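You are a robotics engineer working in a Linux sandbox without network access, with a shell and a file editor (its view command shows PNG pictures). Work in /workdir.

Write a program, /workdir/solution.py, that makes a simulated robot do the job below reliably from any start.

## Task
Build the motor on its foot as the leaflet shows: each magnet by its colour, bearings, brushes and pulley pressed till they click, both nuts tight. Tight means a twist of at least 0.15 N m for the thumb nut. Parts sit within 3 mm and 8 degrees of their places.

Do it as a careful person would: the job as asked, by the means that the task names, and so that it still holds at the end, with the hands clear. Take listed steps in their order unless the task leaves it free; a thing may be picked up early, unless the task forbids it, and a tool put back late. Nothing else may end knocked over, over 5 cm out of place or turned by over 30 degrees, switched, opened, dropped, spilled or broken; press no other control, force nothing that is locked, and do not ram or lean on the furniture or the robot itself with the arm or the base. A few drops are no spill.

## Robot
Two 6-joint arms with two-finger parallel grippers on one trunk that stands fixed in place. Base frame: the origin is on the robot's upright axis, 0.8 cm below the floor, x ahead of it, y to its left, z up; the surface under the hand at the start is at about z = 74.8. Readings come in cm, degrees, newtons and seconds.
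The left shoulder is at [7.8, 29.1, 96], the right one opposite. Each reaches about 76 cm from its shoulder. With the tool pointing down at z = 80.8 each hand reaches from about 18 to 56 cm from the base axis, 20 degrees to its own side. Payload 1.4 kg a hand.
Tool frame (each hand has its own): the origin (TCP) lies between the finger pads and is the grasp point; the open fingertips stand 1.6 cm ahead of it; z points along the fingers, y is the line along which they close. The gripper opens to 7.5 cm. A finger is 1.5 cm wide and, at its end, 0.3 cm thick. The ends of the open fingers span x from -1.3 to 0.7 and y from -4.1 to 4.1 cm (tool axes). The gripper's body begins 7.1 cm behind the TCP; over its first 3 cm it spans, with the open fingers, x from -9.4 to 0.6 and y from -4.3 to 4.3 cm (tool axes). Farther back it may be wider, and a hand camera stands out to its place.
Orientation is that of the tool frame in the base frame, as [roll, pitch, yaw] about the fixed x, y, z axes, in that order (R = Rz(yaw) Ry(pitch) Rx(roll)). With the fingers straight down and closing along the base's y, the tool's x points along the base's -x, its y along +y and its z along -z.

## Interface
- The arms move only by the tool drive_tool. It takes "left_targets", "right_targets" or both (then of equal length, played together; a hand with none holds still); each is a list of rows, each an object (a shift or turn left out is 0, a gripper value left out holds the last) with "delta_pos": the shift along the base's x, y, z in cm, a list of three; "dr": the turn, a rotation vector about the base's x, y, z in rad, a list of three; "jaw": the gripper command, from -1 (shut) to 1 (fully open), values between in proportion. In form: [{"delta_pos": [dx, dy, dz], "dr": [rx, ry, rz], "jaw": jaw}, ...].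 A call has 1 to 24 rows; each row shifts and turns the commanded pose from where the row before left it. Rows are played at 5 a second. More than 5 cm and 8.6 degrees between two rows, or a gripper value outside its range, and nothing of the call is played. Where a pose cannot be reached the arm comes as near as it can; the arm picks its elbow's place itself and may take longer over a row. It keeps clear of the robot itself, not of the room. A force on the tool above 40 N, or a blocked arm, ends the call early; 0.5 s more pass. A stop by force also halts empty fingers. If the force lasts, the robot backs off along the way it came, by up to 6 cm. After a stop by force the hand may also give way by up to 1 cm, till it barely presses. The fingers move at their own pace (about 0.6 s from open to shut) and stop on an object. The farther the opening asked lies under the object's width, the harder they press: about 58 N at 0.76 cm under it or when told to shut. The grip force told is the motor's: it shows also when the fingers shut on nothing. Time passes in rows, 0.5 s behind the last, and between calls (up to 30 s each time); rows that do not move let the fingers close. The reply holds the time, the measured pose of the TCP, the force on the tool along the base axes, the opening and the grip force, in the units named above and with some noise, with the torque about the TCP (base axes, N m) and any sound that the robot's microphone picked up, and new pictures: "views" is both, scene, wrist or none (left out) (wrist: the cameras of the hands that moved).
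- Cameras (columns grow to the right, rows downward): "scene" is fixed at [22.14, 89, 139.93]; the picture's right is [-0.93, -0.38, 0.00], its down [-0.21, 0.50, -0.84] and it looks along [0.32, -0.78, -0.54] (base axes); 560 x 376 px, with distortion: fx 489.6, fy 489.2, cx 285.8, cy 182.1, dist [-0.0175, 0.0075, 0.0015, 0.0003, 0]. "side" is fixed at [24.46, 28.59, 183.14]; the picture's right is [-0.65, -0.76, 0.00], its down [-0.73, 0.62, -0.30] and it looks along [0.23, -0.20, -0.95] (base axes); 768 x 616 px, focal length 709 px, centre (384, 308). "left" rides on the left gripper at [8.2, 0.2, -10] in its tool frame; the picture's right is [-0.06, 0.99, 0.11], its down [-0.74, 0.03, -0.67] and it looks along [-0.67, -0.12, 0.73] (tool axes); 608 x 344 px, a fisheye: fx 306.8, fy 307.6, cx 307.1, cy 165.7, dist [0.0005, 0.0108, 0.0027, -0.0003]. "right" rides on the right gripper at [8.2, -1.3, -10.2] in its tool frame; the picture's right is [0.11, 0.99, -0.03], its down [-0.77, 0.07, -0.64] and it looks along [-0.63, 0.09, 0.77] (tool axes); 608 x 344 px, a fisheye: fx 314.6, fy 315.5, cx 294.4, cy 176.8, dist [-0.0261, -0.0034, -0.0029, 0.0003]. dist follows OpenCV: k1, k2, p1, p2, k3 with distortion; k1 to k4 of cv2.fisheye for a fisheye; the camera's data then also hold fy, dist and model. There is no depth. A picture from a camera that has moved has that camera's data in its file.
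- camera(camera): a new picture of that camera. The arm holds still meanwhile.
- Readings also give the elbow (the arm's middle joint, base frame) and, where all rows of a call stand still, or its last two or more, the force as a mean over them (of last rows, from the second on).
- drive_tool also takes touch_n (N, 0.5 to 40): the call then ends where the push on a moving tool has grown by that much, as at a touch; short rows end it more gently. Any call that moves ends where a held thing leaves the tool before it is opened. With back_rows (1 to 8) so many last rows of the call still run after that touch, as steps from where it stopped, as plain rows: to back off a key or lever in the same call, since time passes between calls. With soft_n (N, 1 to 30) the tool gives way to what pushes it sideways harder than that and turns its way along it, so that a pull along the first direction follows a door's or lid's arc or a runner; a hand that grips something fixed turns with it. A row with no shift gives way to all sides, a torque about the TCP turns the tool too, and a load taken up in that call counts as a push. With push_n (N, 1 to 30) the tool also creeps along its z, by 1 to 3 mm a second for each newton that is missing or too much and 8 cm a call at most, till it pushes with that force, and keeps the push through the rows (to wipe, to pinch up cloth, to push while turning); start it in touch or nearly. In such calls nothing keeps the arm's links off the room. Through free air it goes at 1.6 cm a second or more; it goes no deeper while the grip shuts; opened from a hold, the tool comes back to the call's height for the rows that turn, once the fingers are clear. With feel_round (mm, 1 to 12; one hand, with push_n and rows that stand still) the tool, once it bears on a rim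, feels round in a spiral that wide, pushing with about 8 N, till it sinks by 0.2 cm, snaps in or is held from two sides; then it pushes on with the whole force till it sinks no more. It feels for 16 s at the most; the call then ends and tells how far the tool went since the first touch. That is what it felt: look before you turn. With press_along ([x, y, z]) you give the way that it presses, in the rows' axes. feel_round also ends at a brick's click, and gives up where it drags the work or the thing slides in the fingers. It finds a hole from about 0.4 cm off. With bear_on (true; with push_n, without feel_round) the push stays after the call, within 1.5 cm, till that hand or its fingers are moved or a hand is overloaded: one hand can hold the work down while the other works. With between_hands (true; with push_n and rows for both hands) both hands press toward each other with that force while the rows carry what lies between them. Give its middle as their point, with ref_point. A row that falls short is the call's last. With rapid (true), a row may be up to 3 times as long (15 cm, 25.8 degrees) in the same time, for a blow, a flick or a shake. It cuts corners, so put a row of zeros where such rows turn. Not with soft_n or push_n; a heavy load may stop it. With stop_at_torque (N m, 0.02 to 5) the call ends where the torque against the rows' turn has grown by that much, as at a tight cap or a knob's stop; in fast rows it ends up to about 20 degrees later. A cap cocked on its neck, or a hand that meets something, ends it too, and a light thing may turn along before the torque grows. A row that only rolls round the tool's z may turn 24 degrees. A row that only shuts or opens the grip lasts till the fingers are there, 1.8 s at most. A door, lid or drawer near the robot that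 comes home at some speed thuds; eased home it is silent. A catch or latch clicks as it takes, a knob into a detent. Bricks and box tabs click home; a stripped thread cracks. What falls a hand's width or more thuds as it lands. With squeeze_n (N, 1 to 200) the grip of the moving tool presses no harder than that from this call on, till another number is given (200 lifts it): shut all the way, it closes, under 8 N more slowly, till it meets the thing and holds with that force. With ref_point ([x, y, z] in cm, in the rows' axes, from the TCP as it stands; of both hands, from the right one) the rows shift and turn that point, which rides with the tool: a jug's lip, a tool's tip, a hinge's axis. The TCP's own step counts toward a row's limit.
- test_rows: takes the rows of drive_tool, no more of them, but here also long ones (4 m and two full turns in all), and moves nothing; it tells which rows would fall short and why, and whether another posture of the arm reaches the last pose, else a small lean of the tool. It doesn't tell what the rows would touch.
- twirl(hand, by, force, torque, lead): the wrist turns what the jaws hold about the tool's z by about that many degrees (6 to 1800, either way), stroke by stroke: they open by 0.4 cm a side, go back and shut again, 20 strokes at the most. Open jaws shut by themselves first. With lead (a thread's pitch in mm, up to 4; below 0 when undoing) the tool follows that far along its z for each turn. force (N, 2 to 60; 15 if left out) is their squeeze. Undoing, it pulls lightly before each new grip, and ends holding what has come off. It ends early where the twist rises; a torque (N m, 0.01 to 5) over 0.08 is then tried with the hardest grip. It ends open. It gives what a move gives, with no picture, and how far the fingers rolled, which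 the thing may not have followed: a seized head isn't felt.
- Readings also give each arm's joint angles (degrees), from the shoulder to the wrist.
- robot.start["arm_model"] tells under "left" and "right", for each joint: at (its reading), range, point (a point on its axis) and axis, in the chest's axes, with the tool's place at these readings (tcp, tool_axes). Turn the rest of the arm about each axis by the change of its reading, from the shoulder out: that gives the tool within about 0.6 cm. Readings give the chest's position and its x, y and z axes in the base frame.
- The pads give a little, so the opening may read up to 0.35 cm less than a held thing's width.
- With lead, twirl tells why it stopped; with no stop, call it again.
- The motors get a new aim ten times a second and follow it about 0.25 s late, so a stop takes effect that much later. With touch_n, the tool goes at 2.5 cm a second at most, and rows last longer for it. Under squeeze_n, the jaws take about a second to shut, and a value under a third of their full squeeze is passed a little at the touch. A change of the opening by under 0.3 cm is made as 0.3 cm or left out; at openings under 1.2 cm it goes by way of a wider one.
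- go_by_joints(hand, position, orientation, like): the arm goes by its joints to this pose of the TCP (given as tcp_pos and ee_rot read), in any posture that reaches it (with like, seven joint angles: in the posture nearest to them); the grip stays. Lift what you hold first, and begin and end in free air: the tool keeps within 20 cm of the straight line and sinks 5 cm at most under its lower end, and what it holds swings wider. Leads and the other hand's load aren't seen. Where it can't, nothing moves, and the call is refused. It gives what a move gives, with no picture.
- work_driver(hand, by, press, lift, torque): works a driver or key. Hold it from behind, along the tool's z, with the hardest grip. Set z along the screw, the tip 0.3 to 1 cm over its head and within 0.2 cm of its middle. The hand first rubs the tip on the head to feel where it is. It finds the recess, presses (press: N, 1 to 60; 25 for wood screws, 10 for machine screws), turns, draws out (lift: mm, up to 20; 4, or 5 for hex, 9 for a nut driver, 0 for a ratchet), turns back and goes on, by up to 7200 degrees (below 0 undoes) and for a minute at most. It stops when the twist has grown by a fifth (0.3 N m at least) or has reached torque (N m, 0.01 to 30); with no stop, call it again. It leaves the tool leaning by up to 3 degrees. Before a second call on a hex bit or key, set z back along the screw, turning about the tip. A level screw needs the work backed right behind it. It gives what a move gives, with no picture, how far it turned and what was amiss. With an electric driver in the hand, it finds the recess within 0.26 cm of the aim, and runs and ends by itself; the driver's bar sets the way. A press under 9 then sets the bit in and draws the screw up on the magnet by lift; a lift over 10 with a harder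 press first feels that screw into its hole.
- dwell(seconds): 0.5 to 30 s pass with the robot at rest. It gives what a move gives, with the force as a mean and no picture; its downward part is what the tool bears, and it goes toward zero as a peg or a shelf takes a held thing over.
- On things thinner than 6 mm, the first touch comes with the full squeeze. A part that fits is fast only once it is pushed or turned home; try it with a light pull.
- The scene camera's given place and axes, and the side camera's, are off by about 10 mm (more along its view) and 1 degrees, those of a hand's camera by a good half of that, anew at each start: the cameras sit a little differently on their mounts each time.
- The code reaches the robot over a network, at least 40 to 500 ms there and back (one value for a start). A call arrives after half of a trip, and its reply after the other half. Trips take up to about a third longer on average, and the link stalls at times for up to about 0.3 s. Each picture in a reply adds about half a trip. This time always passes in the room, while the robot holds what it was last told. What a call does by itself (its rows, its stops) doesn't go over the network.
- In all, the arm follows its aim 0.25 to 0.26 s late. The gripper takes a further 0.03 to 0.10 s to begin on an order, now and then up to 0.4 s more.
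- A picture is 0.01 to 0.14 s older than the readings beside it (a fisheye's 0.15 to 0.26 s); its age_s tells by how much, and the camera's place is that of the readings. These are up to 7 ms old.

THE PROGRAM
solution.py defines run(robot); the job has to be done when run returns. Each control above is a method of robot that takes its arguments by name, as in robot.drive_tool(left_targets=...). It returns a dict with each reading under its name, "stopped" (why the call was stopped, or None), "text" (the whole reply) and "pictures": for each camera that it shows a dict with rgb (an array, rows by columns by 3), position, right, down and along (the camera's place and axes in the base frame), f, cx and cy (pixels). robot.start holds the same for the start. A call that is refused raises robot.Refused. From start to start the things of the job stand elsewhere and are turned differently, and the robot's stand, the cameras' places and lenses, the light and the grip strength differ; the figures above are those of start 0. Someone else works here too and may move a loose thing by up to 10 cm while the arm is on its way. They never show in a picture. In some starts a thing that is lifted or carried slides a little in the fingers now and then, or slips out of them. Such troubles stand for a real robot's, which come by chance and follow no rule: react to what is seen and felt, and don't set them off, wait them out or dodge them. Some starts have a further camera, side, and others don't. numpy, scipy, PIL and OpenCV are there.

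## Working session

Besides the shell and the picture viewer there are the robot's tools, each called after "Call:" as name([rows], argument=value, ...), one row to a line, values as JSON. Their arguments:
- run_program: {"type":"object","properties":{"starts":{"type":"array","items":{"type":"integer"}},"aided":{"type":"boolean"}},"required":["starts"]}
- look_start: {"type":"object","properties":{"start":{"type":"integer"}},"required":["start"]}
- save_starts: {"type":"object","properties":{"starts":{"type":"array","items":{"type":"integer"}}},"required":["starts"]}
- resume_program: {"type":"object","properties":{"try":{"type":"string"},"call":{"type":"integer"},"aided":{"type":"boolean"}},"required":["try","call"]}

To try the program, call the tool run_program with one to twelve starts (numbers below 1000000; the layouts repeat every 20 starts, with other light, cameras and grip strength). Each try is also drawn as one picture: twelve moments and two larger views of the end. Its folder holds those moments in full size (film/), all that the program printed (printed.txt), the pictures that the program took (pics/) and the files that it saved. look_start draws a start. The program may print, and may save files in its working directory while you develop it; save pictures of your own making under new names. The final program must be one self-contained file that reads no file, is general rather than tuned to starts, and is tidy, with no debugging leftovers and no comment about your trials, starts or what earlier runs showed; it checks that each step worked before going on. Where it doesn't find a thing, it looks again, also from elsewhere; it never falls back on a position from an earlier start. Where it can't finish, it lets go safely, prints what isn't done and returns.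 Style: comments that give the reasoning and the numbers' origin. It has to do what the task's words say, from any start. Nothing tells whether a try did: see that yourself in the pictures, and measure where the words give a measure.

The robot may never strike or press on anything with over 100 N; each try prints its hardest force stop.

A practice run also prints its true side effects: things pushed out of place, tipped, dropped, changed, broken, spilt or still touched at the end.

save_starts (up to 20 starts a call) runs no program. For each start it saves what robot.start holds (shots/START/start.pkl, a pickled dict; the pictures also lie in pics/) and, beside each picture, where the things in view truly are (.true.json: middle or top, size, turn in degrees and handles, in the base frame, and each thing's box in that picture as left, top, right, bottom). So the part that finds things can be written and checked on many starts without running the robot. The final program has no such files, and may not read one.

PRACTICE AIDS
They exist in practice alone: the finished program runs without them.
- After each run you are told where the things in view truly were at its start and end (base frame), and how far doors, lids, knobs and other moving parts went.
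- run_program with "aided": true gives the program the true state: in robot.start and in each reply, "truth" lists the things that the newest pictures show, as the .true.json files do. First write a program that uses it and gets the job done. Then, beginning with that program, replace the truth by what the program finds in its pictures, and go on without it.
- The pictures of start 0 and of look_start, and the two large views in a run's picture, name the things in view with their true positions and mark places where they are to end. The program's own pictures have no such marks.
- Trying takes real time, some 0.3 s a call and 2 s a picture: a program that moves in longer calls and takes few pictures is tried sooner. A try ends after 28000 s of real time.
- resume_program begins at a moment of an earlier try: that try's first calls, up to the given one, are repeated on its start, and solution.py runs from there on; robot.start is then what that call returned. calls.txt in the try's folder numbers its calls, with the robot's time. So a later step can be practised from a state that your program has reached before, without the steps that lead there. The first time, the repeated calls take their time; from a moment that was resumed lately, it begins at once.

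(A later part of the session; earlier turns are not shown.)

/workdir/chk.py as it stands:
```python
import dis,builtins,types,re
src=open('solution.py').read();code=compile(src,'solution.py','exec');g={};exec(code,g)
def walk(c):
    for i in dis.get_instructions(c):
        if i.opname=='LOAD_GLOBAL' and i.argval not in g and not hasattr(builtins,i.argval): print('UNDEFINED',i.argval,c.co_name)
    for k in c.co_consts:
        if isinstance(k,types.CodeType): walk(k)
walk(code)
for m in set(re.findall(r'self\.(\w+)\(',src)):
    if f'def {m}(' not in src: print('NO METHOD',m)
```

```bash
cd /workdir && ls && wc -l src/*.py exp/*.py && cat mk.sh mkall.sh sy.sh exp/cfg.py
```

```text
cam.py
chk.py
ed.py
exp
mk.sh
mk2.sh
mkall.sh
mock.py
off.py
pics
runs
shots
solution.py
src
start0
sy.sh
t_.py
tr.py
ut.py
   152 src/a_geom.py
    55 src/b_view.py
   216 src/c_arm.py
   236 src/d_shapes.py
   265 src/e_table.py
   179 src/f_fit.py
   137 src/g_room.py
   249 src/h_grasp.py
   200 src/i_find.py
    66 src/i_watch.py
   370 src/j_hands.py
   207 src/k_fitter.py
    79 src/l_drag.py
   290 src/m_job.py
    30 exp/aid.py
   104 exp/ba1.py
    27 exp/ba2.py
    38 exp/ba3.py
    79 exp/base.py
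     1 exp/cfg.py
    14 exp/col1.py
    10 exp/det1.py
    10 exp/det2.py
    11 exp/det3.py
    44 exp/dev.py
    46 exp/dims.py
    11 exp/e1.py
    25 exp/e10.py
    10 exp/e11.py
     5 exp/e12.py
    10 exp/e13.py
    31 exp/e2.py
    32 exp/e3.py
    33 exp/e4.py
    53 exp/e5.py
    17 exp/e6.py
    20 exp/e7.py
     7 exp/e8.py
    22 exp/e9.py
    33 exp/fing1.py
    54 exp/fing2.py
    62 exp/fing3.py
    11 exp/full.py
    17 exp/leaf.py
    22 exp/map20.py
    29 exp/meas.py
    57 exp/mockx.py
    41 exp/off7.py
    17 exp/pert.py
    47 exp/shapefit.py
   115 exp/steps.py
    18 exp/t1.py
    11 exp/t2.py
    14 exp/t3.py
    21 exp/t4.py
    22 exp/t5.py
     2 exp/tmpmask.py
  3984 total
cat src/*.py exp/dev.py "$@" > solution.py; python3 chk.py
# mock many starts
printf '%s\n' "$@" | xargs -P2 -I{} sh -c 'OMP_NUM_THREADS=1 N=2000 python3 mock.py {} > /tmp/m{}.txt 2>&1'
for s in "$@"; do echo "S$s: $(grep -E "${G:-drag |make room|CRASH|NOROUTE|OUTLOOK|Error|FAIL|GAVE}" /tmp/m$s.txt | sed 's/^#[0-9]* t[0-9]* //; s/ <.*//; s/  */ /g' | cut -c1-${C:-130} | uniq | head -${T:-8} | tr '\n' '|') $(tail -2 /tmp/m$s.txt | head -1 | cut -d' ' -f1)"; done
# sy.sh RUN START [grep] : compact say.txt
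cat runs/$(printf %03d $1)_start$2/say.txt | grep -v '^    ' | sed 's/  */ /g; s/\[ /[/g; s/ \]/]/g; s/\b0\././g' | grep -E "${3:-.}" | cut -c1-${C:-200} | tail -${T:-70}
RES={2:(23,3),7:(23,9)};LAST={2:4,7:11}.get(int(os.getcwd().split("_start")[1].split("_")[0]) if "_start" in os.getcwd() else 0,99);TRIES=3
```

```bash
cd /workdir && cat src/j_hands.py
```

```text
# ---------------------------------------------------------------- looking, picking and placing

# Postures whose pictures overlap and cover an arm's side of the table, with the fingers 15 cm or more above it.
SURVEY = np.array([[-35, 12, 92, 76, 90, 0], [-25, 42, 58, 70, 90, -80], [-10, 42, 58, 80, 110, 70], [0, 0, 110, 70, 90, 0],
                   [10, 42, 58, 75, 70, -70], [25, 45, 55, 60, 90, 0], [30, 42, 58, 75, 70, 85], [50, 25, 80, 75, 105, 90],
                   [50, 10, 95, 75, 90, 20]], float)
HAND_HEIGHT = 25.0                     # the hands start about this far above the table


class Worker:
    def __init__(self, robot):
        self.robot = robot
        self.arms = left, right = [Arm(robot, "left"), Arm(robot, "right")]
        left.other, right.other = right, left
        self.table = Table(left.reading[2, 3] - HAND_HEIGHT)
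        self.room = Room(self.table)
        self.rng = np.random.default_rng(0)
        self.motor, self.keep_free, self.last_seen = [], [], []
        self.scale, self.turners, self.sway = None, {}, 1.5

    def picture(self, arm):
        reply = self.robot.camera(camera=arm.side)
        return View(arm, reply["pictures"][arm.side])

    def look(self, arm):
        view = self.picture(arm)
        self.table.register(view)
        arm.believe(view.T @ inverse(arm.mount))
        return view

    def survey(self):
        views = []
        self.arms[1].follow([SURVEY[0]])
        for arm in self.arms:
            own = []
            for q in SURVEY:
                arm.follow([q], 4.0, jaw=0)
                own.append(self.picture(arm))
            arm.follow([HOME], 4.0, jaw=OPEN)
            own.append(self.picture(arm))
            find_mount(arm, own[::3])
            views += own
        for view in views:
            view.T = view.predicted()
        self.table.calibrate(self.arms, views)
        return views

    def sweep(self):
        """New views of the whole table, each from a little beside a posture of the survey."""
        views = []
        for arm in self.arms:
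            self.go(arm.other, HOME)
            for q in SURVEY + self.rng.uniform(-1, 1, SURVEY.shape) * [7, 0, 0, 5, 5, 20]:
                with contextlib.suppress(Failure):
                    self.go(arm, q, 0)
                    views.append(self.look(arm))
        return views

    def look_round(self, point):
        """Views of a point from above, from up to four different sides."""
        views = []
        for arm in self.arms * 2:
            q = outlooks(self.room, arm, point, self.rng, 24, 40)
            if len(q):
                eyes = unit((arm.kin.forward(q) @ arm.mount)[:, :3, 3] - point)
                alike = sum(np.exp(6 * eyes @ unit(view.T[:3, 3] - point) - 6) for view in views)
                with contextlib.suppress(Failure):
                    self.go(arm, q[(travel(arm, q) / 60 + 2 * alike - 2 * eyes[:, 2]).argmin()], OPEN)
                    views.append(self.look(arm))
        return views

    def missing(self):
        known = [body.kind for body in self.room.bodies]
        return [kind for kind, (_, count) in KIT.items() for _ in range(count - known.count(kind))]

    def forget(self, body):
        if body in self.room.without(*self.motor):
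            self.room.bodies.remove(body)
            self.last_seen.append(np.r_[body.middle()[:2], self.table.z])

    def take_stock(self, views, near=None):
        """Looks in views for what is missing: first the foot, which tells the kit's size, then the block, which may hold parts."""
        if not views:
            return
        finder = Finder(self.room, views, self.room.bodies, near)
        if not self.motor:
            self.motor = finder.collect(["foot"], None)
            self.room.bodies += self.motor
        if self.motor:
            self.scale = self.motor[0].scale
            for wanted in ({"block"}, KIT.keys() - {"block"}):
                new = finder.collect([kind for kind in self.missing() if kind in wanted], self.scale)
                say("found", *[f"{b.kind[:5]}{b.middle()[:2].round(1)}{b.T[2,2]:.0f}/{b.merit:.2f}" for b in new])
                self.room.bodies += new
        self.room.map_unknown()

    def look_again(self):
        """Looks for missing parts where they were last seen, then in the block, then all over the table."""
        places = self.last_seen + [body.middle() for body in self.room.bodies if body.kind == "block" and "brush" in self.missing()]
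        self.last_seen = []
        for place in [*places, None]:
            if self.missing():
                say("LOOK AGAIN", self.missing(), place)
                self.take_stock(self.sweep() if place is None else self.look_round(place), place)

    def headroom(self, arm, T, width):
        """How far above pose T the hand is out from between things."""
        heights = np.array([0, 1.5, 3, 4.5, 6, 8, 10, 12])
        q, margins = arm.kin.solve([shifted(T, height * UP) for height in heights])
        count = max(np.cumprod(margins > 3).sum(), 1)
        gaps = self.room.gaps(arm_balls(arm, q[:count], width), (arm.held,)).min(1)
        return heights[np.minimum(gaps, 1.8).argmax()]

    def go(self, arm, goal, jaw=None):
        """Moves through free air to a tool pose or to joint angles; the other arm makes way if it has to."""
        width = arm.width if jaw is None else jaw
        rise = self.headroom(arm, arm.tool(), arm.width)
        if rise:
            self.slide(arm, rise * UP, 1.5)
        T = goal if np.ndim(goal) == 2 else arm.kin.forward(goal)
        rise = self.headroom(arm, T, width)
        q = arm.kin.solve([shifted(T, rise * UP), T])[0]
        free = self.room.arm_gaps(arm, arm_balls(arm, q, width)).min() > 0
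        corners = self.room.route(arm, q[0], width) if free else None
        if corners is None and goal is not HOME and np.abs(arm.other.angles() - HOME).max() > 5:
            self.go(arm.other, HOME)
            corners = self.room.route(arm, q[0], width)
        if corners is None:
            raise Failure(f"the {arm.side} arm finds no free way")
        if np.abs(q[0] - arm.q).max() > 20:
            arm.residue = np.zeros(6)
        stopped = arm.follow(corners, jaw=jaw) or rise and arm.follow(arm.line(shifted(T, 0.8 * rise * UP), T), 1.2)
        if stopped:
            raise Failure(f"the {arm.side} arm was stopped: {stopped}")

    def slide(self, arm, shift, step=1.0, **options):
        return arm.follow(arm.line(shifted(arm.tool(), shift)), step, **options)

    def locate(self, arm, body, turn, shift):
        """Finds a body on the table anew. It lies at a known height, so a misfit in height is the camera's."""
        view = self.look(arm)
        bases = [spread((0, 0, k * turn), (k * shift, k * shift, 0.08)) for k in (1, 3)]
        fit = widening_fit([body], [view], bases, self.room.without(body), 0.4)
        body.T = shifted(body.T, -fit.twist[5] * UP)
        arm.believe(shifted(arm.tool(), -fit.twist[5] * UP))
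        return fit

    def pinch(self, grasp):
        arm, body = grasp.arm, grasp.body
        T = body.T @ inverse(grasp.hold)
        rise = min(body.corners()[:, 2].max() - apply(T, TIP)[2], 2.5) + 1.8
        self.go(arm, shifted(T, rise * UP), grasp.opening)
        fit = self.locate(arm, body, 4, 0.3)
        say("pick", body.kind, arm.side, "lean %.0f open %.1f" % (lean(arm.tool()), grasp.opening), fit.twist[2:], "sup %.2f" % fit.support)
        if fit.support < 0.23:
            self.forget(body)
            raise Failure(f"the {body.kind} isn't where it was")
        T = body.T @ inverse(grasp.hold)
        arm.follow(arm.line(shifted(T, (rise - 1.3) * UP)), 1.0)
        arm.follow(arm.line(shifted(T, 0.2 * UP)), 0.7)
        fit = self.locate(arm, body, 1, 0.1)
        T = body.T @ inverse(grasp.hold)
        e0 = apply(T, TIP) - apply(arm.tool(), TIP)
        e1 = arm.trim(T)
        say("  refit", fit.twist[3:], "err", e0, e1)
        arm.grip(0)
        self.feel_hold(grasp)

    def scoop(self, body, block):
        """Takes a brush that lies in the block's round pocket. The tapered fingers only fit in as they close."""
        headings, leans = (a.ravel() for a in np.meshgrid(np.arange(-180, 180, 4), np.arange(20, 49, 4)))
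        opening = 2.3 * body.scale

        def poses(depth):
            # This offset from the pocket's middle lets both edges of the fingers meet its rim together.
            aside = compass(*headings) * (0.027 * leans - 0.47)[:, None]
            return downward(block.world([POCKET, 0, 2.4 - depth]) + aside + np.outer(0.6 * np.sin(np.radians(leans)), UP), headings, leans)

        tools = poses(0.7)
        costs = np.array([rating(self.room, arm, tools, opening, block) + reach_cost(self.room, arm, poses(1.7)) for arm in self.arms])
        side, k = np.unravel_index((costs + leans / 12 + 12 * np.abs(tools[:, :3, 1] @ body.T[:3, 2])).argmin(), costs.shape)
        if np.isinf(costs.min()):
            raise Failure("no hand can get at the pocket")
        arm = self.arms[side]
        self.go(arm, poses(-2.5)[k], opening)
        self.locate(arm, block, 2, 0.3)
        way = arm.sinking(TIP) / arm.sinking(TIP)[2]
        arm.follow(arm.line(shifted(poses(1.0)[k], 1.4 * way)), 0.7)
        self.locate(arm, block, 0.5, 0.1)
        fit = self.locate(arm, body, 5, 0.15)
        e = arm.trim(shifted(poses(1.0)[k], 1.3 * way), across=0.06, along=0.3)
        say("scoop", arm.side, headings[k], leans[k], "skew", arm.tool()[:3, 1] @ body.T[:3, 2], e, fit.support, block.local(body.middle()))
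        self.lower(arm, 0.8)
        for width in (opening, opening - 0.31, opening - 0.62):
            arm.play([arm.command] * 2, jaw=width)
            self.land(arm)
            say("  at", arm.width, block.local(apply(arm.tool(), [0.63, 0, 1.6])), arm.force)
            self.views = [self.picture(arm)]
            snap(self, "scoop")
        arm.grip(0)
        self.locate(arm, block, 2, 0.3)
        self.feel_hold(Grasp(arm, body, None, 1.18 * body.scale, opening, np.sign(arm.tool()[:3, 1] @ body.T[:3, 0]) * np.eye(3)[0]))
        self.lift(arm)
        self.set_down(arm, self.stops(body))

    def feel_hold(self, grasp):
        """Checks what the shut fingers hold."""
        arm, body = grasp.arm, grasp.body
        skew, tips = signed_angle(body.T[:3, :3] @ grasp.way, arm.tool()[:3, 1], UP), apply(arm.tool(), TIP)
        body.T = pose(about(UP, skew), tips) @ shifted(body.T, -tips)
        fit = self.locate(arm, body, 3 + 0.2 * abs(skew), 0.15 + 0.005 * abs(skew))
        say("  width", arm.width, "%.2f" % grasp.width, "skew %.0f moved" % skew, fit.twist[2:], "sup %.2f" % fit.support)
        if abs(arm.width + 0.15 - grasp.width) > 0.45:
            arm.grip(min(arm.width + 0.6, OPEN))
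            self.slide(arm, 3 * UP)
            self.forget(body)
            raise Failure(f"the fingers missed the {body.kind}")
        arm.held, arm.hold, arm.grasp = body, inverse(arm.tool()) @ body.T, grasp._replace(width=arm.width + 0.15)

    def lift(self, arm):
        weight = WEIGHTS.get(arm.held.kind, 0.1) * self.scale ** 3
        arm.expect_weight(0.4 * weight)
        self.slide(arm, 3 * UP, push=weight * UP)

    def let_go(self, arm, spare, rise):
        arm.held.T, arm.held = arm.tool() @ arm.hold, None
        arm.grip(min(arm.grasp.width + spare, OPEN))
        self.slide(arm, rise * UP)

    def best_goal(self, arm, goals, extra=0.0, rise=0.0):
        """Of several poses, the one in which the part is best set down as it now sits in the fingers."""
        tools = goals @ inverse(arm.hold)
        for lift in (0.1, 0.4):
            costs = rating(self.room, arm, shifted(tools, lift * UP), arm.grasp.opening, arm.held, rise) + extra
            if np.isfinite(costs.min(initial=np.inf)):
                return goals[costs.argmin()]
        raise Failure(f"the {arm.held.kind} can't be set down as it is held")

    def set_down(self, arm, goals, extra=0.0):
        body, goal = arm.held, self.best_goal(arm, goals, extra)
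        self.go(arm, shifted(goal @ inverse(arm.hold), 2 * UP))
        self.measure_hold(arm, [self.look(arm)])
        T = goal @ inverse(arm.hold)
        arm.follow(arm.line(shifted(T, 0.5 * UP)), 0.8)
        self.land(arm)
        say("  down", difference(arm.tool(), T) * [57, 57, 57, 1, 1, 1])
        self.let_go(arm, arm.grasp.opening - arm.grasp.width, max(3.5, body.corners()[:, 2].max() - apply(T, TIP)[2]))
        body.T = resting(body, self.table.z)
        fit = self.locate(arm, body, 4, 0.4)
        say("  rests", fit.twist[2:], "sup %.2f" % fit.support, tr(body.kind))
        if fit.support < 0.23:
            self.forget(body)
            raise Failure(f"the {body.kind} didn't stay where it was set down")

    def lower(self, arm, depth, point=TIP):
        """Lowers the hand by the shoulder alone, so that no other joint breaks loose."""
        turn = depth / -arm.sinking(point)[2]
        return arm.play([arm.q + [0, arm.band(arm.q)[1] + turn * share, 0, 0, 0, 0] for share in np.linspace(0, 1, 7)])

    def land(self, arm, point=TIP):
        """Lowers the hand, half a centimetre at a time, till something bears it."""
        for _ in range(5):
            before, turn = apply(arm.tool(), point)[2], 0.5 / -arm.sinking(point)[2]
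            start = max(arm.command[1], arm.q[1] + arm.band(arm.q)[1])
            arm.play([np.r_[arm.q[0], start + turn * share, arm.q[2:]] for share in (0.3, 0.7, 1)])
            if before - apply(arm.tool(), point)[2] < 0.2:
                break

    def measure_hold(self, arm, views):
        """Finds how the part sits in the fingers: it can turn about their closing line and slide between the pads."""
        body = arm.held
        body.T = arm.tool() @ arm.hold
        basis = np.kron(np.eye(2), arm.tool()[:3, :3]) @ spread((0.7, 2.5, 0.7), (0.15, 0.05, 0.15))
        fit = widening_fit([body], views, (basis, 3 * basis), self.room.without(body), 0.38, pivot=apply(arm.tool(), TIP))
        before, arm.hold = arm.hold, inverse(arm.tool()) @ body.T
        say("  weight %.1f" % arm.push[2], "hold change", difference(arm.hold, before) * [57, 57, 57, 1, 1, 1], "sup %.2f" % fit.support, fit.count, np.sqrt(np.diag(fit.doubt)) * [57, 57, 57, 10, 10, 10])
        return fit

    def free_spots(self, body, count=6):
        """Places on the table that an arm reaches easily, with the most room round them; some lie between the arms."""
        spots = np.array([[x, y, self.table.z] for x in range(30, 54, 2) for y in range(-36, 37, 2)], float)
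        room = np.min([other.distance(spots + 0.5 * UP) - 0.4 * np.ptp(other.corners()[:, 2]) for other in self.room.without(body)], 0)
        reach = np.array([np.linalg.norm((spots - arm.kin.base)[:, :2], axis=1) for arm in self.arms])
        costs = 10 / np.maximum(room - 0.6 * body.shape.radius, 0.01) + np.clip(reach.max(0) - 52, 0, 10) / 6
        costs += np.maximum(np.abs(reach.min(0) - 40) - 5, 0)
        for balls in self.keep_free:
            low = balls[balls[:, 2] - balls[:, 3] < body.corners()[:, 2].max() + 2]
            if len(low):
                costs[(cdist(spots[:, :2], low[:, :2]) - low[:, 3]).min(1) < body.shape.radius + 1.5] = np.inf
        found = []
        while len(found) < count and costs.min() < 12:
            found.append(spots[costs.argmin()])
            costs[np.linalg.norm(spots - found[-1], axis=1) < 7] = np.inf
        return found

    def stops(self, body):
        """Poses in which the body can be laid down for a change of grasp."""
        faces = [resting(body, self.table.z)]
        if body.kind not in ("brush", "armature") and not upright(body):
            # Set on its end a little askew, a squat part rights itself; that spares the hand some of the quarter turn.
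            faces += [pose(about([1, 0, 0], tilt)) for tilt in (-5, 5, 175, 185)[:4 if either_end(body) else 2]]
        return self.placings(body, faces)

    def placings(self, body, faces):
        centred = [shifted(T, -body.at(T).middle() * [1, 1, 0]) for T in faces]
        centred = [grounded(body.at(T), 0.0) for T in centred]
        return np.reshape([spun(pose(None, spot), 12) @ T for spot in self.free_spots(body) for T in centred], (-1, 4, 4))

    def fetch(self, body, goals, rise, liking):
        """Takes a body so that it can be set into one of the goal poses, changing the grasp on the table if need be."""
        for _ in range(7):
            if either_end(body) and body.T[2, 2] < -0.7:
                body.T = reversed_pose(body, body.T)
            ends = np.vstack([goals, reversed_pose(body, goals)]) if either_end(body) and not upright(body) else goals
            t0 = time.time()
            try:
                plan = Transfer(self.room, self.arms, body, ends, self.stops(body), liking, rise, self.rng)
            except Failure:
                self.get_at(body)
                continue
            say("fetch", body.kind, "hops", len(plan.best_way()) // 2, "cost %.1f" % plan.onward[0], "%.1fs" % (time.time() - t0))
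            arm = plan.grasp.arm
            self.pinch(plan.grasp)
            self.lift(arm)
            if not plan.direct:
                self.set_down(arm, plan.ends, plan.end_costs)
                continue
            if either_end(body) and plan.goal[2, 2] < -0.7:
                arm.hold, body.T = reversed_pose(body, arm.hold), reversed_pose(body, body.T)
            return arm
        raise Failure(f"the {body.kind} can't be brought into a good grasp")

    def get_at(self, body):
        """Helps where no plain grasp is found."""
        for block in self.room.bodies:
            if block.kind == "block" and np.linalg.norm(block.local(body.middle()) - [POCKET, 0, 1]) < 1.5:
                return self.scoop(body, block)
        return self.make_room(body)

    def loose(self):
        return [body for body in self.room.without(*self.motor) if body.kind in PINCHES]

    def put_aside(self, bodies, balls):
        """Moves loose parts to where they don't touch the balls."""
        self.keep_free.append(balls)
        try:
            for body in sorted(bodies, key=lambda body: body.T[0, 3]):
                goals = self.stops(body)
                if is_round(body):
                    goals = goals[goals[:, 2, 2] > 0.7]            # on its side it would roll off
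                self.set_down(self.fetch(body, goals, 0.0, any_lean), goals)
        finally:
            self.keep_free.pop()

    def make_room(self, body):
        """Clears away the fewest parts that keep an arm from a body."""
        movable, options = [other for other in self.loose() if other is not body], []
        for arm in self.arms:
            poses, rows = trial_grasps(body, body.corners()[:, 2].min(), self.rng, 3000)
            chosen = self.rng.permutation(np.flatnonzero(np.isfinite(reach_cost(self.room, arm, poses))))[:60]
            for T, width in zip(poses[chosen], rows[chosen, 0]):
                balls = swollen(arm, arm_balls(arm, arm.kin.solve(T)[0], min(width + 1, OPEN)))
                if self.room.gaps(balls, (body, *movable)).min() > 0:
                    options.append(([other for other in movable if (other.distance(balls[:, :3]) - balls[:, 3]).min() < 0.3], balls))
        if not options or len(self.keep_free) > 2:
            raise Failure(f"no hand can get at the {body.kind}")
        say("make room", body.kind, [b.kind for b in min(options, key=lambda option: len(option[0]))[0]])
        self.put_aside(*min(options, key=lambda option: len(option[0])))
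```

```bash
cd /workdir && cat src/k_fitter.py src/l_drag.py
```

```text
# ---------------------------------------------------------------- guiding a part to its place

class Fitter(Worker):
    def tie(self, view):
        """Fits the motor's edges in a view, within what is doubtful of the view's own pose."""
        copies, lever = [body.at(body.T) for body in self.motor], np.eye(6)
        lever[3:, :3] = np.cross(np.eye(3), view.T[:3, 3] - copies[0].middle())
        doubt = lever @ np.linalg.inv(view.information) @ lever.T * 4 + spread(0.1, 0.04) ** 2
        return Fit(copies, [view], np.linalg.cholesky(doubt), self.room.without(*self.motor), 3 - view.sure, not view.sure, zoom=0.0)

    def look_at_motor(self, arm, shaken=0.0):
        """A view whose pose is tied to the motor's edges, so that errors of the table's map drop out.

        If the hand may have shaken the motor by some cm, or its edges are missed, the motor is first found anew.
        """
        view = self.look(arm)
        fit = self.tie(view)
        if view.sure and (shaken or fit.support < 0.27):
            bases = [on_table(8 * shift, shift) for shift in (max(shaken, 0.05), 0.35, 1.2)]
            wide = widening_fit(self.motor, [view], bases, self.room.without(*self.motor), 0.3)
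            if np.abs(wide.twist * [6, 6, 6, 1, 1, 1]).max() > 0.1 or wide.support < 0.27:
                say("  motor moved", wide.twist[2:5] * [57, 1, 1], "sup %.2f %.2f" % (fit.support, wide.support), wide.count, view.patches)
            fit = self.tie(view)
        if fit.support < 0.17 and fit.count > 60:
            self.views = [view]
            snap(self, "lost")
            raise Failure("the motor isn't where it was")
        view.T, view.fit = inverse(fit.change) @ view.T, fit
        arm.believe(view.T @ inverse(arm.mount))
        return view

    def find_motor(self):
        """Finds the foot anew, with all that is on it, and measures the kit's size from close by."""
        foot, others = self.motor[0], self.room.without(*self.motor)
        views = self.look_round(foot.T[:3, 3])
        if not views:
            raise Failure("there is no room to look at the motor")
        for found in Finder(self.room, views, others, foot.T[:3, 3]).collect(["foot"], self.scale):
            change = found.T @ inverse(foot.T)
            for body in self.motor:
                body.T = change @ body.T
        fit = Fit(self.motor, views, on_table(2, 0.2), others)
        say("motor at", foot.T[:2, 3], "%.0f" % signed_angle(np.eye(3)[0], foot.T[:3, 0], UP), "sup %.2f size %.3f %.3f" % (fit.support, self.scale, fit.size), tr("foot"))
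        if fit.support < 0.25:
            raise Failure("the motor isn't found")
        if len(self.motor) == 1:
            self.scale *= fit.size
            for body in self.room.bodies:
                body.scale = self.scale

    def watch(self, arm, bodies, point, known, reach):
        """A view that adds to the known ones. Should it put the motor elsewhere, these go along."""
        q, before = best_outlook(self.room, arm, bodies, point, known, self.rng, reach), self.motor[0].T
        if q is not None:
            self.go(arm, q, OPEN)
        new = self.look_at_motor(arm)
        for view in known:
            view.T = self.motor[0].T @ inverse(before) @ view.T
            if view.arm is not arm:
                view.arm.believe(view.T @ inverse(view.arm.mount))
        return new

    def aim(self, arm, goal, point, care):
        """Sets the held part so that the shoulder alone lowers it to the pose goal(). Returns how high above that it is."""
        inside, tilt = apply(arm.hold, point), 1.0 if arm.held.shape.radius > 4 else 2.0
        for patience in (0.8, 1.1, 1.4, 1.8, 2.4, np.inf):
            T = goal()
            if is_round(arm.held):
                T = T @ pose(about(UP, signed_angle(T[:3, 0], arm.held.T[:3, 0], T[:3, 2])))
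            T, way = T @ inverse(arm.hold), arm.sinking(inside) / arm.sinking(inside)[2]
            miss, askew = apply(arm.tool(), inside) - apply(T, inside), np.degrees(difference(arm.tool(), T)[:3])
            height, before = miss[2], arm.q
            if max(np.linalg.norm(miss - way * height) / care, np.linalg.norm(askew) / tilt, abs(height - 0.5) / 0.2) < patience:
                break
            if height < 0.15 or np.linalg.norm(miss - way * 0.45) > 0.5:
                arm.follow(arm.line(shifted(T, 1.3 * UP), shifted(T, 0.5 * way)), 0.6, free=height > 0.15)
            else:
                arm.trim(shifted(T, way * np.clip(height, 0.35, 0.6)), inside, across=care, along=0.2, tilt=tilt, tries=2)
            if arm.q is before:
                break
            self.look_at_motor(arm)
        say("  aimed", patience, miss - way * height, "h %.2f" % height, askew)
        return height

    def sight(self, arm, target, point):
        """Measures, with both cameras, the held part and the loose part that it is to go onto."""
        body, reach = arm.held, max(3.0, arm.held.shape.radius)
        views, loose = [self.look_at_motor(arm, 0.05)], [body] + [target] * (target.kind == "armature" and self.sway > 0.3)
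        for _ in range(2):
            views.append(self.watch(arm.other, [body, target], apply(body.T, point), views, reach))
            vague = max(np.linalg.inv(insights(self.room, views, each, apply(body.T, point), reach))[:2, :2].trace() for each in loose) ** 0.5
            say("  vague %.3f" % vague)
            if vague < 0.08:
                break
        if target.kind == "armature":
            if self.sway < 1:
                target.T = pose(None, self.motor[0].world([0, 0, self.motor[0].local(target.T[:3, 3])[2]]))
            basis = spread((self.sway, self.sway, 0), (0.02 * self.sway, 0.02 * self.sway, 0.05))
            fit = Fit([target], views, basis, self.room.without(target), rounds=4, pivot=target.T[:3, 3])
            say("  armature", fit.twist * [57, 57, 57, 1, 1, 1], "sup %.2f" % fit.support, target.T[:2, 2] * 57)
        self.measure_hold(arm, views)
        self.views = views

    def offer(self, arm, gate, target, point=(0, 0, 0), care=0.04):
        """Measures and aims the held part above the pose gate(), and lowers it by 7 mm more than it takes to get there."""
        arm.follow(arm.line(*(shifted(gate() @ inverse(arm.hold), height * UP) for height in (1.3, 0.7))), 0.8)
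        self.sight(arm, target, point)
        self.lower(arm, self.aim(arm, gate, point, care) + 0.7, apply(arm.hold, point))

    def enter(self, arm, gate, target, depth, seat=None):
        """Leads the held part into an opening, and on to a seat if there is one; gate() is its pose at the mouth."""
        def is_in():
            self.look_at_motor(arm, 0.1)
            sunk = gate()[:3, 3] - arm.held.T[:3, 3]
            say("  enter", shift, "at", -sunk)
            return sunk[2] > depth and np.linalg.norm(sunk[:2]) < 0.6

        for shift in ((0, 0), (0, 0), (0.09, 0), (-0.09, 0), (0, 0.09), (0, -0.09)):
            self.offer(arm, lambda: shifted(gate(), [*shift, 0]), target)
            snap(self, arm.held.kind)
            if not is_in():
                arm.wiggle()
                if not is_in():
                    continue
            if seat is None or self.sink(arm, seat) < 0.5:
                return
        raise Failure(f"the {arm.held.kind} doesn't go in")

    def sink(self, arm, seat):
        """Slides the held part down its guide to a pose; returns how far above that it ends."""
        for binding in (False, True, True):
            self.slide(arm, (seat[2, 3] - arm.held.T[2, 3] - 0.25) * UP, 0.5, free=False)
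            if binding:
                arm.wiggle()
            self.look_at_motor(arm, 0.1)
            height = arm.held.T[2, 3] - seat[2, 3]
            say("  sunk to", arm.held.T[:3, 3] - seat[:3, 3])
            if height < 0.25:
                break
        return height

    def bear_down(self, arm, point, most=32):
        """Pushes down, harder and harder, at a point of the tool till something snaps home."""
        arm.push_point, touch, clicks = point, arm.q, arm.clicks
        before = apply(arm.tool(), point)
        try:
            for force in range(5, most + 1, 3):
                if arm.play([touch] * 3, push=-force * UP) or arm.clicks > clicks:
                    break
            say("  press", force, arm.force, apply(arm.tool(), point) - before)
            arm.grip()
        finally:
            arm.push_point = TIP

    def press(self, body, height, opening):
        """Presses down on a part's top with the fingertips till something clicks."""
        tools = downward(body.world([0, 0, height]), np.arange(-180, 180, 5))
        costs = np.array([rating(self.room, arm, tools, opening, body) + travel(arm, arm.kin.solve(tools)[0]) / 10 for arm in self.arms])
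        if np.isinf(costs.min()):
            raise Failure(f"no hand can press the {body.kind}")
        side, k = np.unravel_index(costs.argmin(), costs.shape)
        arm, T = self.arms[side], tools[k]
        if travel(arm, arm.kin.solve(T)[0]) > 8:
            self.go(arm, shifted(T, 1.5 * UP), opening)
        arm.grip(opening)
        arm.follow(arm.line(shifted(T, 1.3 * UP), shifted(T, 0.5 * UP)), 0.8)
        self.look_at_motor(arm)
        way = arm.sinking(TIP) / arm.sinking(TIP)[2]
        arm.trim(shifted(T, 0.4 * way), across=0.07, along=0.2)
        self.lower(arm, (arm.tool() - T)[2, 3] + 0.3)
        say("  touch at", apply(arm.tool(), TIP) - apply(T, TIP))
        self.bear_down(arm, TIP)
        self.slide(arm, 2 * UP)

    def click_home(self, body, seat, clicks, height, opening):
        """Presses on a part that stands in its seat's mouth till there are more clicks, and counts it to the motor."""
        body.T = shifted(seat(), 0.15 * UP)
        for _ in range(3):
            if self.clicks() <= clicks:
                self.press(body, height, opening)
        if self.clicks() <= clicks:
            raise Failure(f"the {body.kind} doesn't click")
        body.T = seat()
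        self.motor.append(body)

    def clicks(self):
        return sum(arm.clicks for arm in self.arms)

    def verify(self, arm, body, seat):
        """Sees with both cameras that a part which was let go sits in its place, and counts it to the motor."""
        for fresh in (False, True):
            body.T, views = seat, []
            for each in (arm, arm.other):
                views.append(self.watch(each, [body], body.middle(), views, body.shape.radius) if fresh else self.look_at_motor(each))
            fit = widening_fit([body], views, (spread(1.5, 0.12), spread(5, 0.5)), self.room.without(body), 0.3)
            miss = fit.twist @ np.kron(np.eye(2), seat[:3, :3])
            self.views = views
            snap(self, "done" + body.kind)
            say("CHECK", body.kind, miss * [57, 57, 57, 1, 1, 1], "sup %.2f" % fit.support, fit.count, tr(body.kind))
            if fit.support > 0.2 and np.linalg.norm(miss[3:]) < 0.3 and np.linalg.norm(miss[:3 - is_round(body)]) < math.radians(8):
                self.motor.append(body)
                return
        if fit.support < 0.25:
            self.forget(body)
        raise Failure(f"the {body.kind} doesn't sit in its place")


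# ---------------------------------------------------------------- bringing the foot within reach

# Balls that cover the foot's plate, and the room above it that the hands need to set the magnets.
PLATE = np.array([[x, y, 1, 3.8] for x in (-4, 0, 4) for y in (-2, 2)], float)
ELBOW_ROOM = string_of_balls([0, -7, 15], [0, 7, 15], 7.5)
# How unwelcome it is to move a thing out of the way: the armature stands on the end of its shaft, the block isn't ours to move.
BOTHER = {"armature": 6.0, "block": 100.0}


def awkwardness(arms, T, limit=np.inf):
    """How poor a place is for building. With the tool down an arm reaches 42 cm easily and turns a nut at 44.5 cm.

    The magnets are set best when the studs' line points ahead; limit caps what counts of that.
    """
    reach = cdist([arm.kin.base[:2] for arm in arms], apply(T, np.outer([0, STUD, -STUD], [1, 0, 0]))[:, :2])
    askew = math.degrees(math.asin(min(abs(T[1, 0]), 1)))
    return (max(reach[:, 0].max() - 42, 0) / 4) ** 2 + 2 * max(reach.min(0).max() - 44.5, 0) ** 2 + min((askew / 25) ** 2, limit)


def in_the_way(bodies, balls):
    """The bodies that balls run into as they move; the first axis of balls is their way."""
    found = []
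    for body in bodies:
        gaps = (body.distance(balls[..., :3], 9) - balls[..., 3]).min(1) - (1.5 if body.kind == "armature" else 0)
        if gaps.min() < min(0, gaps[0] - 0.2):
            found.append(body)
    return found


class Drag:
    """The best way to slide the foot, which is too heavy for the soft wrists to carry level, to a place for building."""

    def __init__(self, room, arms, foot, limit, rng):
        self.room, self.foot, self.cost = room, foot, np.inf
        grasps = [grasp for arm in arms for grasp in self.grasps(arm, rng)]
        ways = []
        for x, y, turn in itertools.product((33, 35, 38, 41), range(-15, 16, 3), range(0, 360, 15)):
            twist = difference(pose(about(UP, turn), [x, y, foot.T[2, 3]]), foot.T)
            if abs(twist[2]) < 1.8:
                # The foot turns late, when it has left its neighbours behind.
                way = np.array([moved(foot.T, twist * np.repeat([share ** 2, share], 3)) for share in np.linspace(0, 1, 8)])
                ways.append((awkwardness(arms, way[-1], limit) + np.linalg.norm(twist[3:]) / 20 + abs(twist[2]) / 2, way))
        for cost, way in sorted(ways, key=lambda pair: pair[0]):
            if cost < self.cost:
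                self.consider(way, cost, grasps)
        if self.cost > BOTHER["block"]:
            raise Failure("the foot can't be brought within reach")

    def grasps(self, arm, rng):
        """A few grasps for each pinch, with their costs."""
        poses, rows = trial_grasps(self.foot, 0.0, rng, 1500)
        costs = reach_cost(self.room, arm, poses) + (lean(poses) / 60) ** 2
        for chosen in np.split(np.arange(len(poses)), 3):
            chosen = chosen[np.isfinite(costs[chosen])][:60]
            if len(chosen):
                costs[chosen] += crowding(self.room, arm, poses[chosen], rows[chosen, 0] + 1.2, self.foot, self.foot.T) / 2
                for k in chosen[np.isfinite(costs[chosen])][:16]:
                    yield costs[k], rows[k, 1] > 0, Grasp(arm, self.foot, inverse(poses[k]) @ self.foot.T, rows[k, 0], rows[k, 0] + 1.2, rows[k, 2:])

    def consider(self, way, cost, grasps):
        others, plate = self.room.without(self.foot), placed(way, PLATE * self.foot.scale)
        above = placed(way[-1], ELBOW_ROOM)
        swept = set(in_the_way(others, plate)) | {body for body in others if (body.distance(above[:, :3], 9) < above[:, 3]).any()}
        turn = abs(difference(way[-1], way[0])[2])
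        # A stud may turn in the fingers, so it suits ways without much of a turn.
        for extra, grasp in sorted(((extra + by_stud * (0.5 + 4 * turn), grasp) for extra, by_stud, grasp in grasps), key=lambda pair: pair[0]):
            if cost + extra + sum(BOTHER.get(body.kind, 1.0) for body in swept) >= self.cost:
                break
            arm = grasp.arm
            q, margins = arm.kin.solve([*way, shifted(way[-1], 6 * UP)] @ inverse(grasp.hold))
            if margins.min() > 6:
                hand = swollen(arm, arm_balls(arm, q, grasp.opening))
                blockers = swept.union(in_the_way(others, hand + [0, 0, 0, 0.7]))
                total = cost + extra + sum(BOTHER.get(body.kind, 1.0) for body in blockers)
                if total < self.cost and self.room.gaps(hand, self.room.bodies).min() > 0:
                    self.cost, self.grasp, self.way, self.angles, self.blockers = total, grasp, way, q, blockers
                    self.balls = np.vstack([*plate, *hand, above])
```

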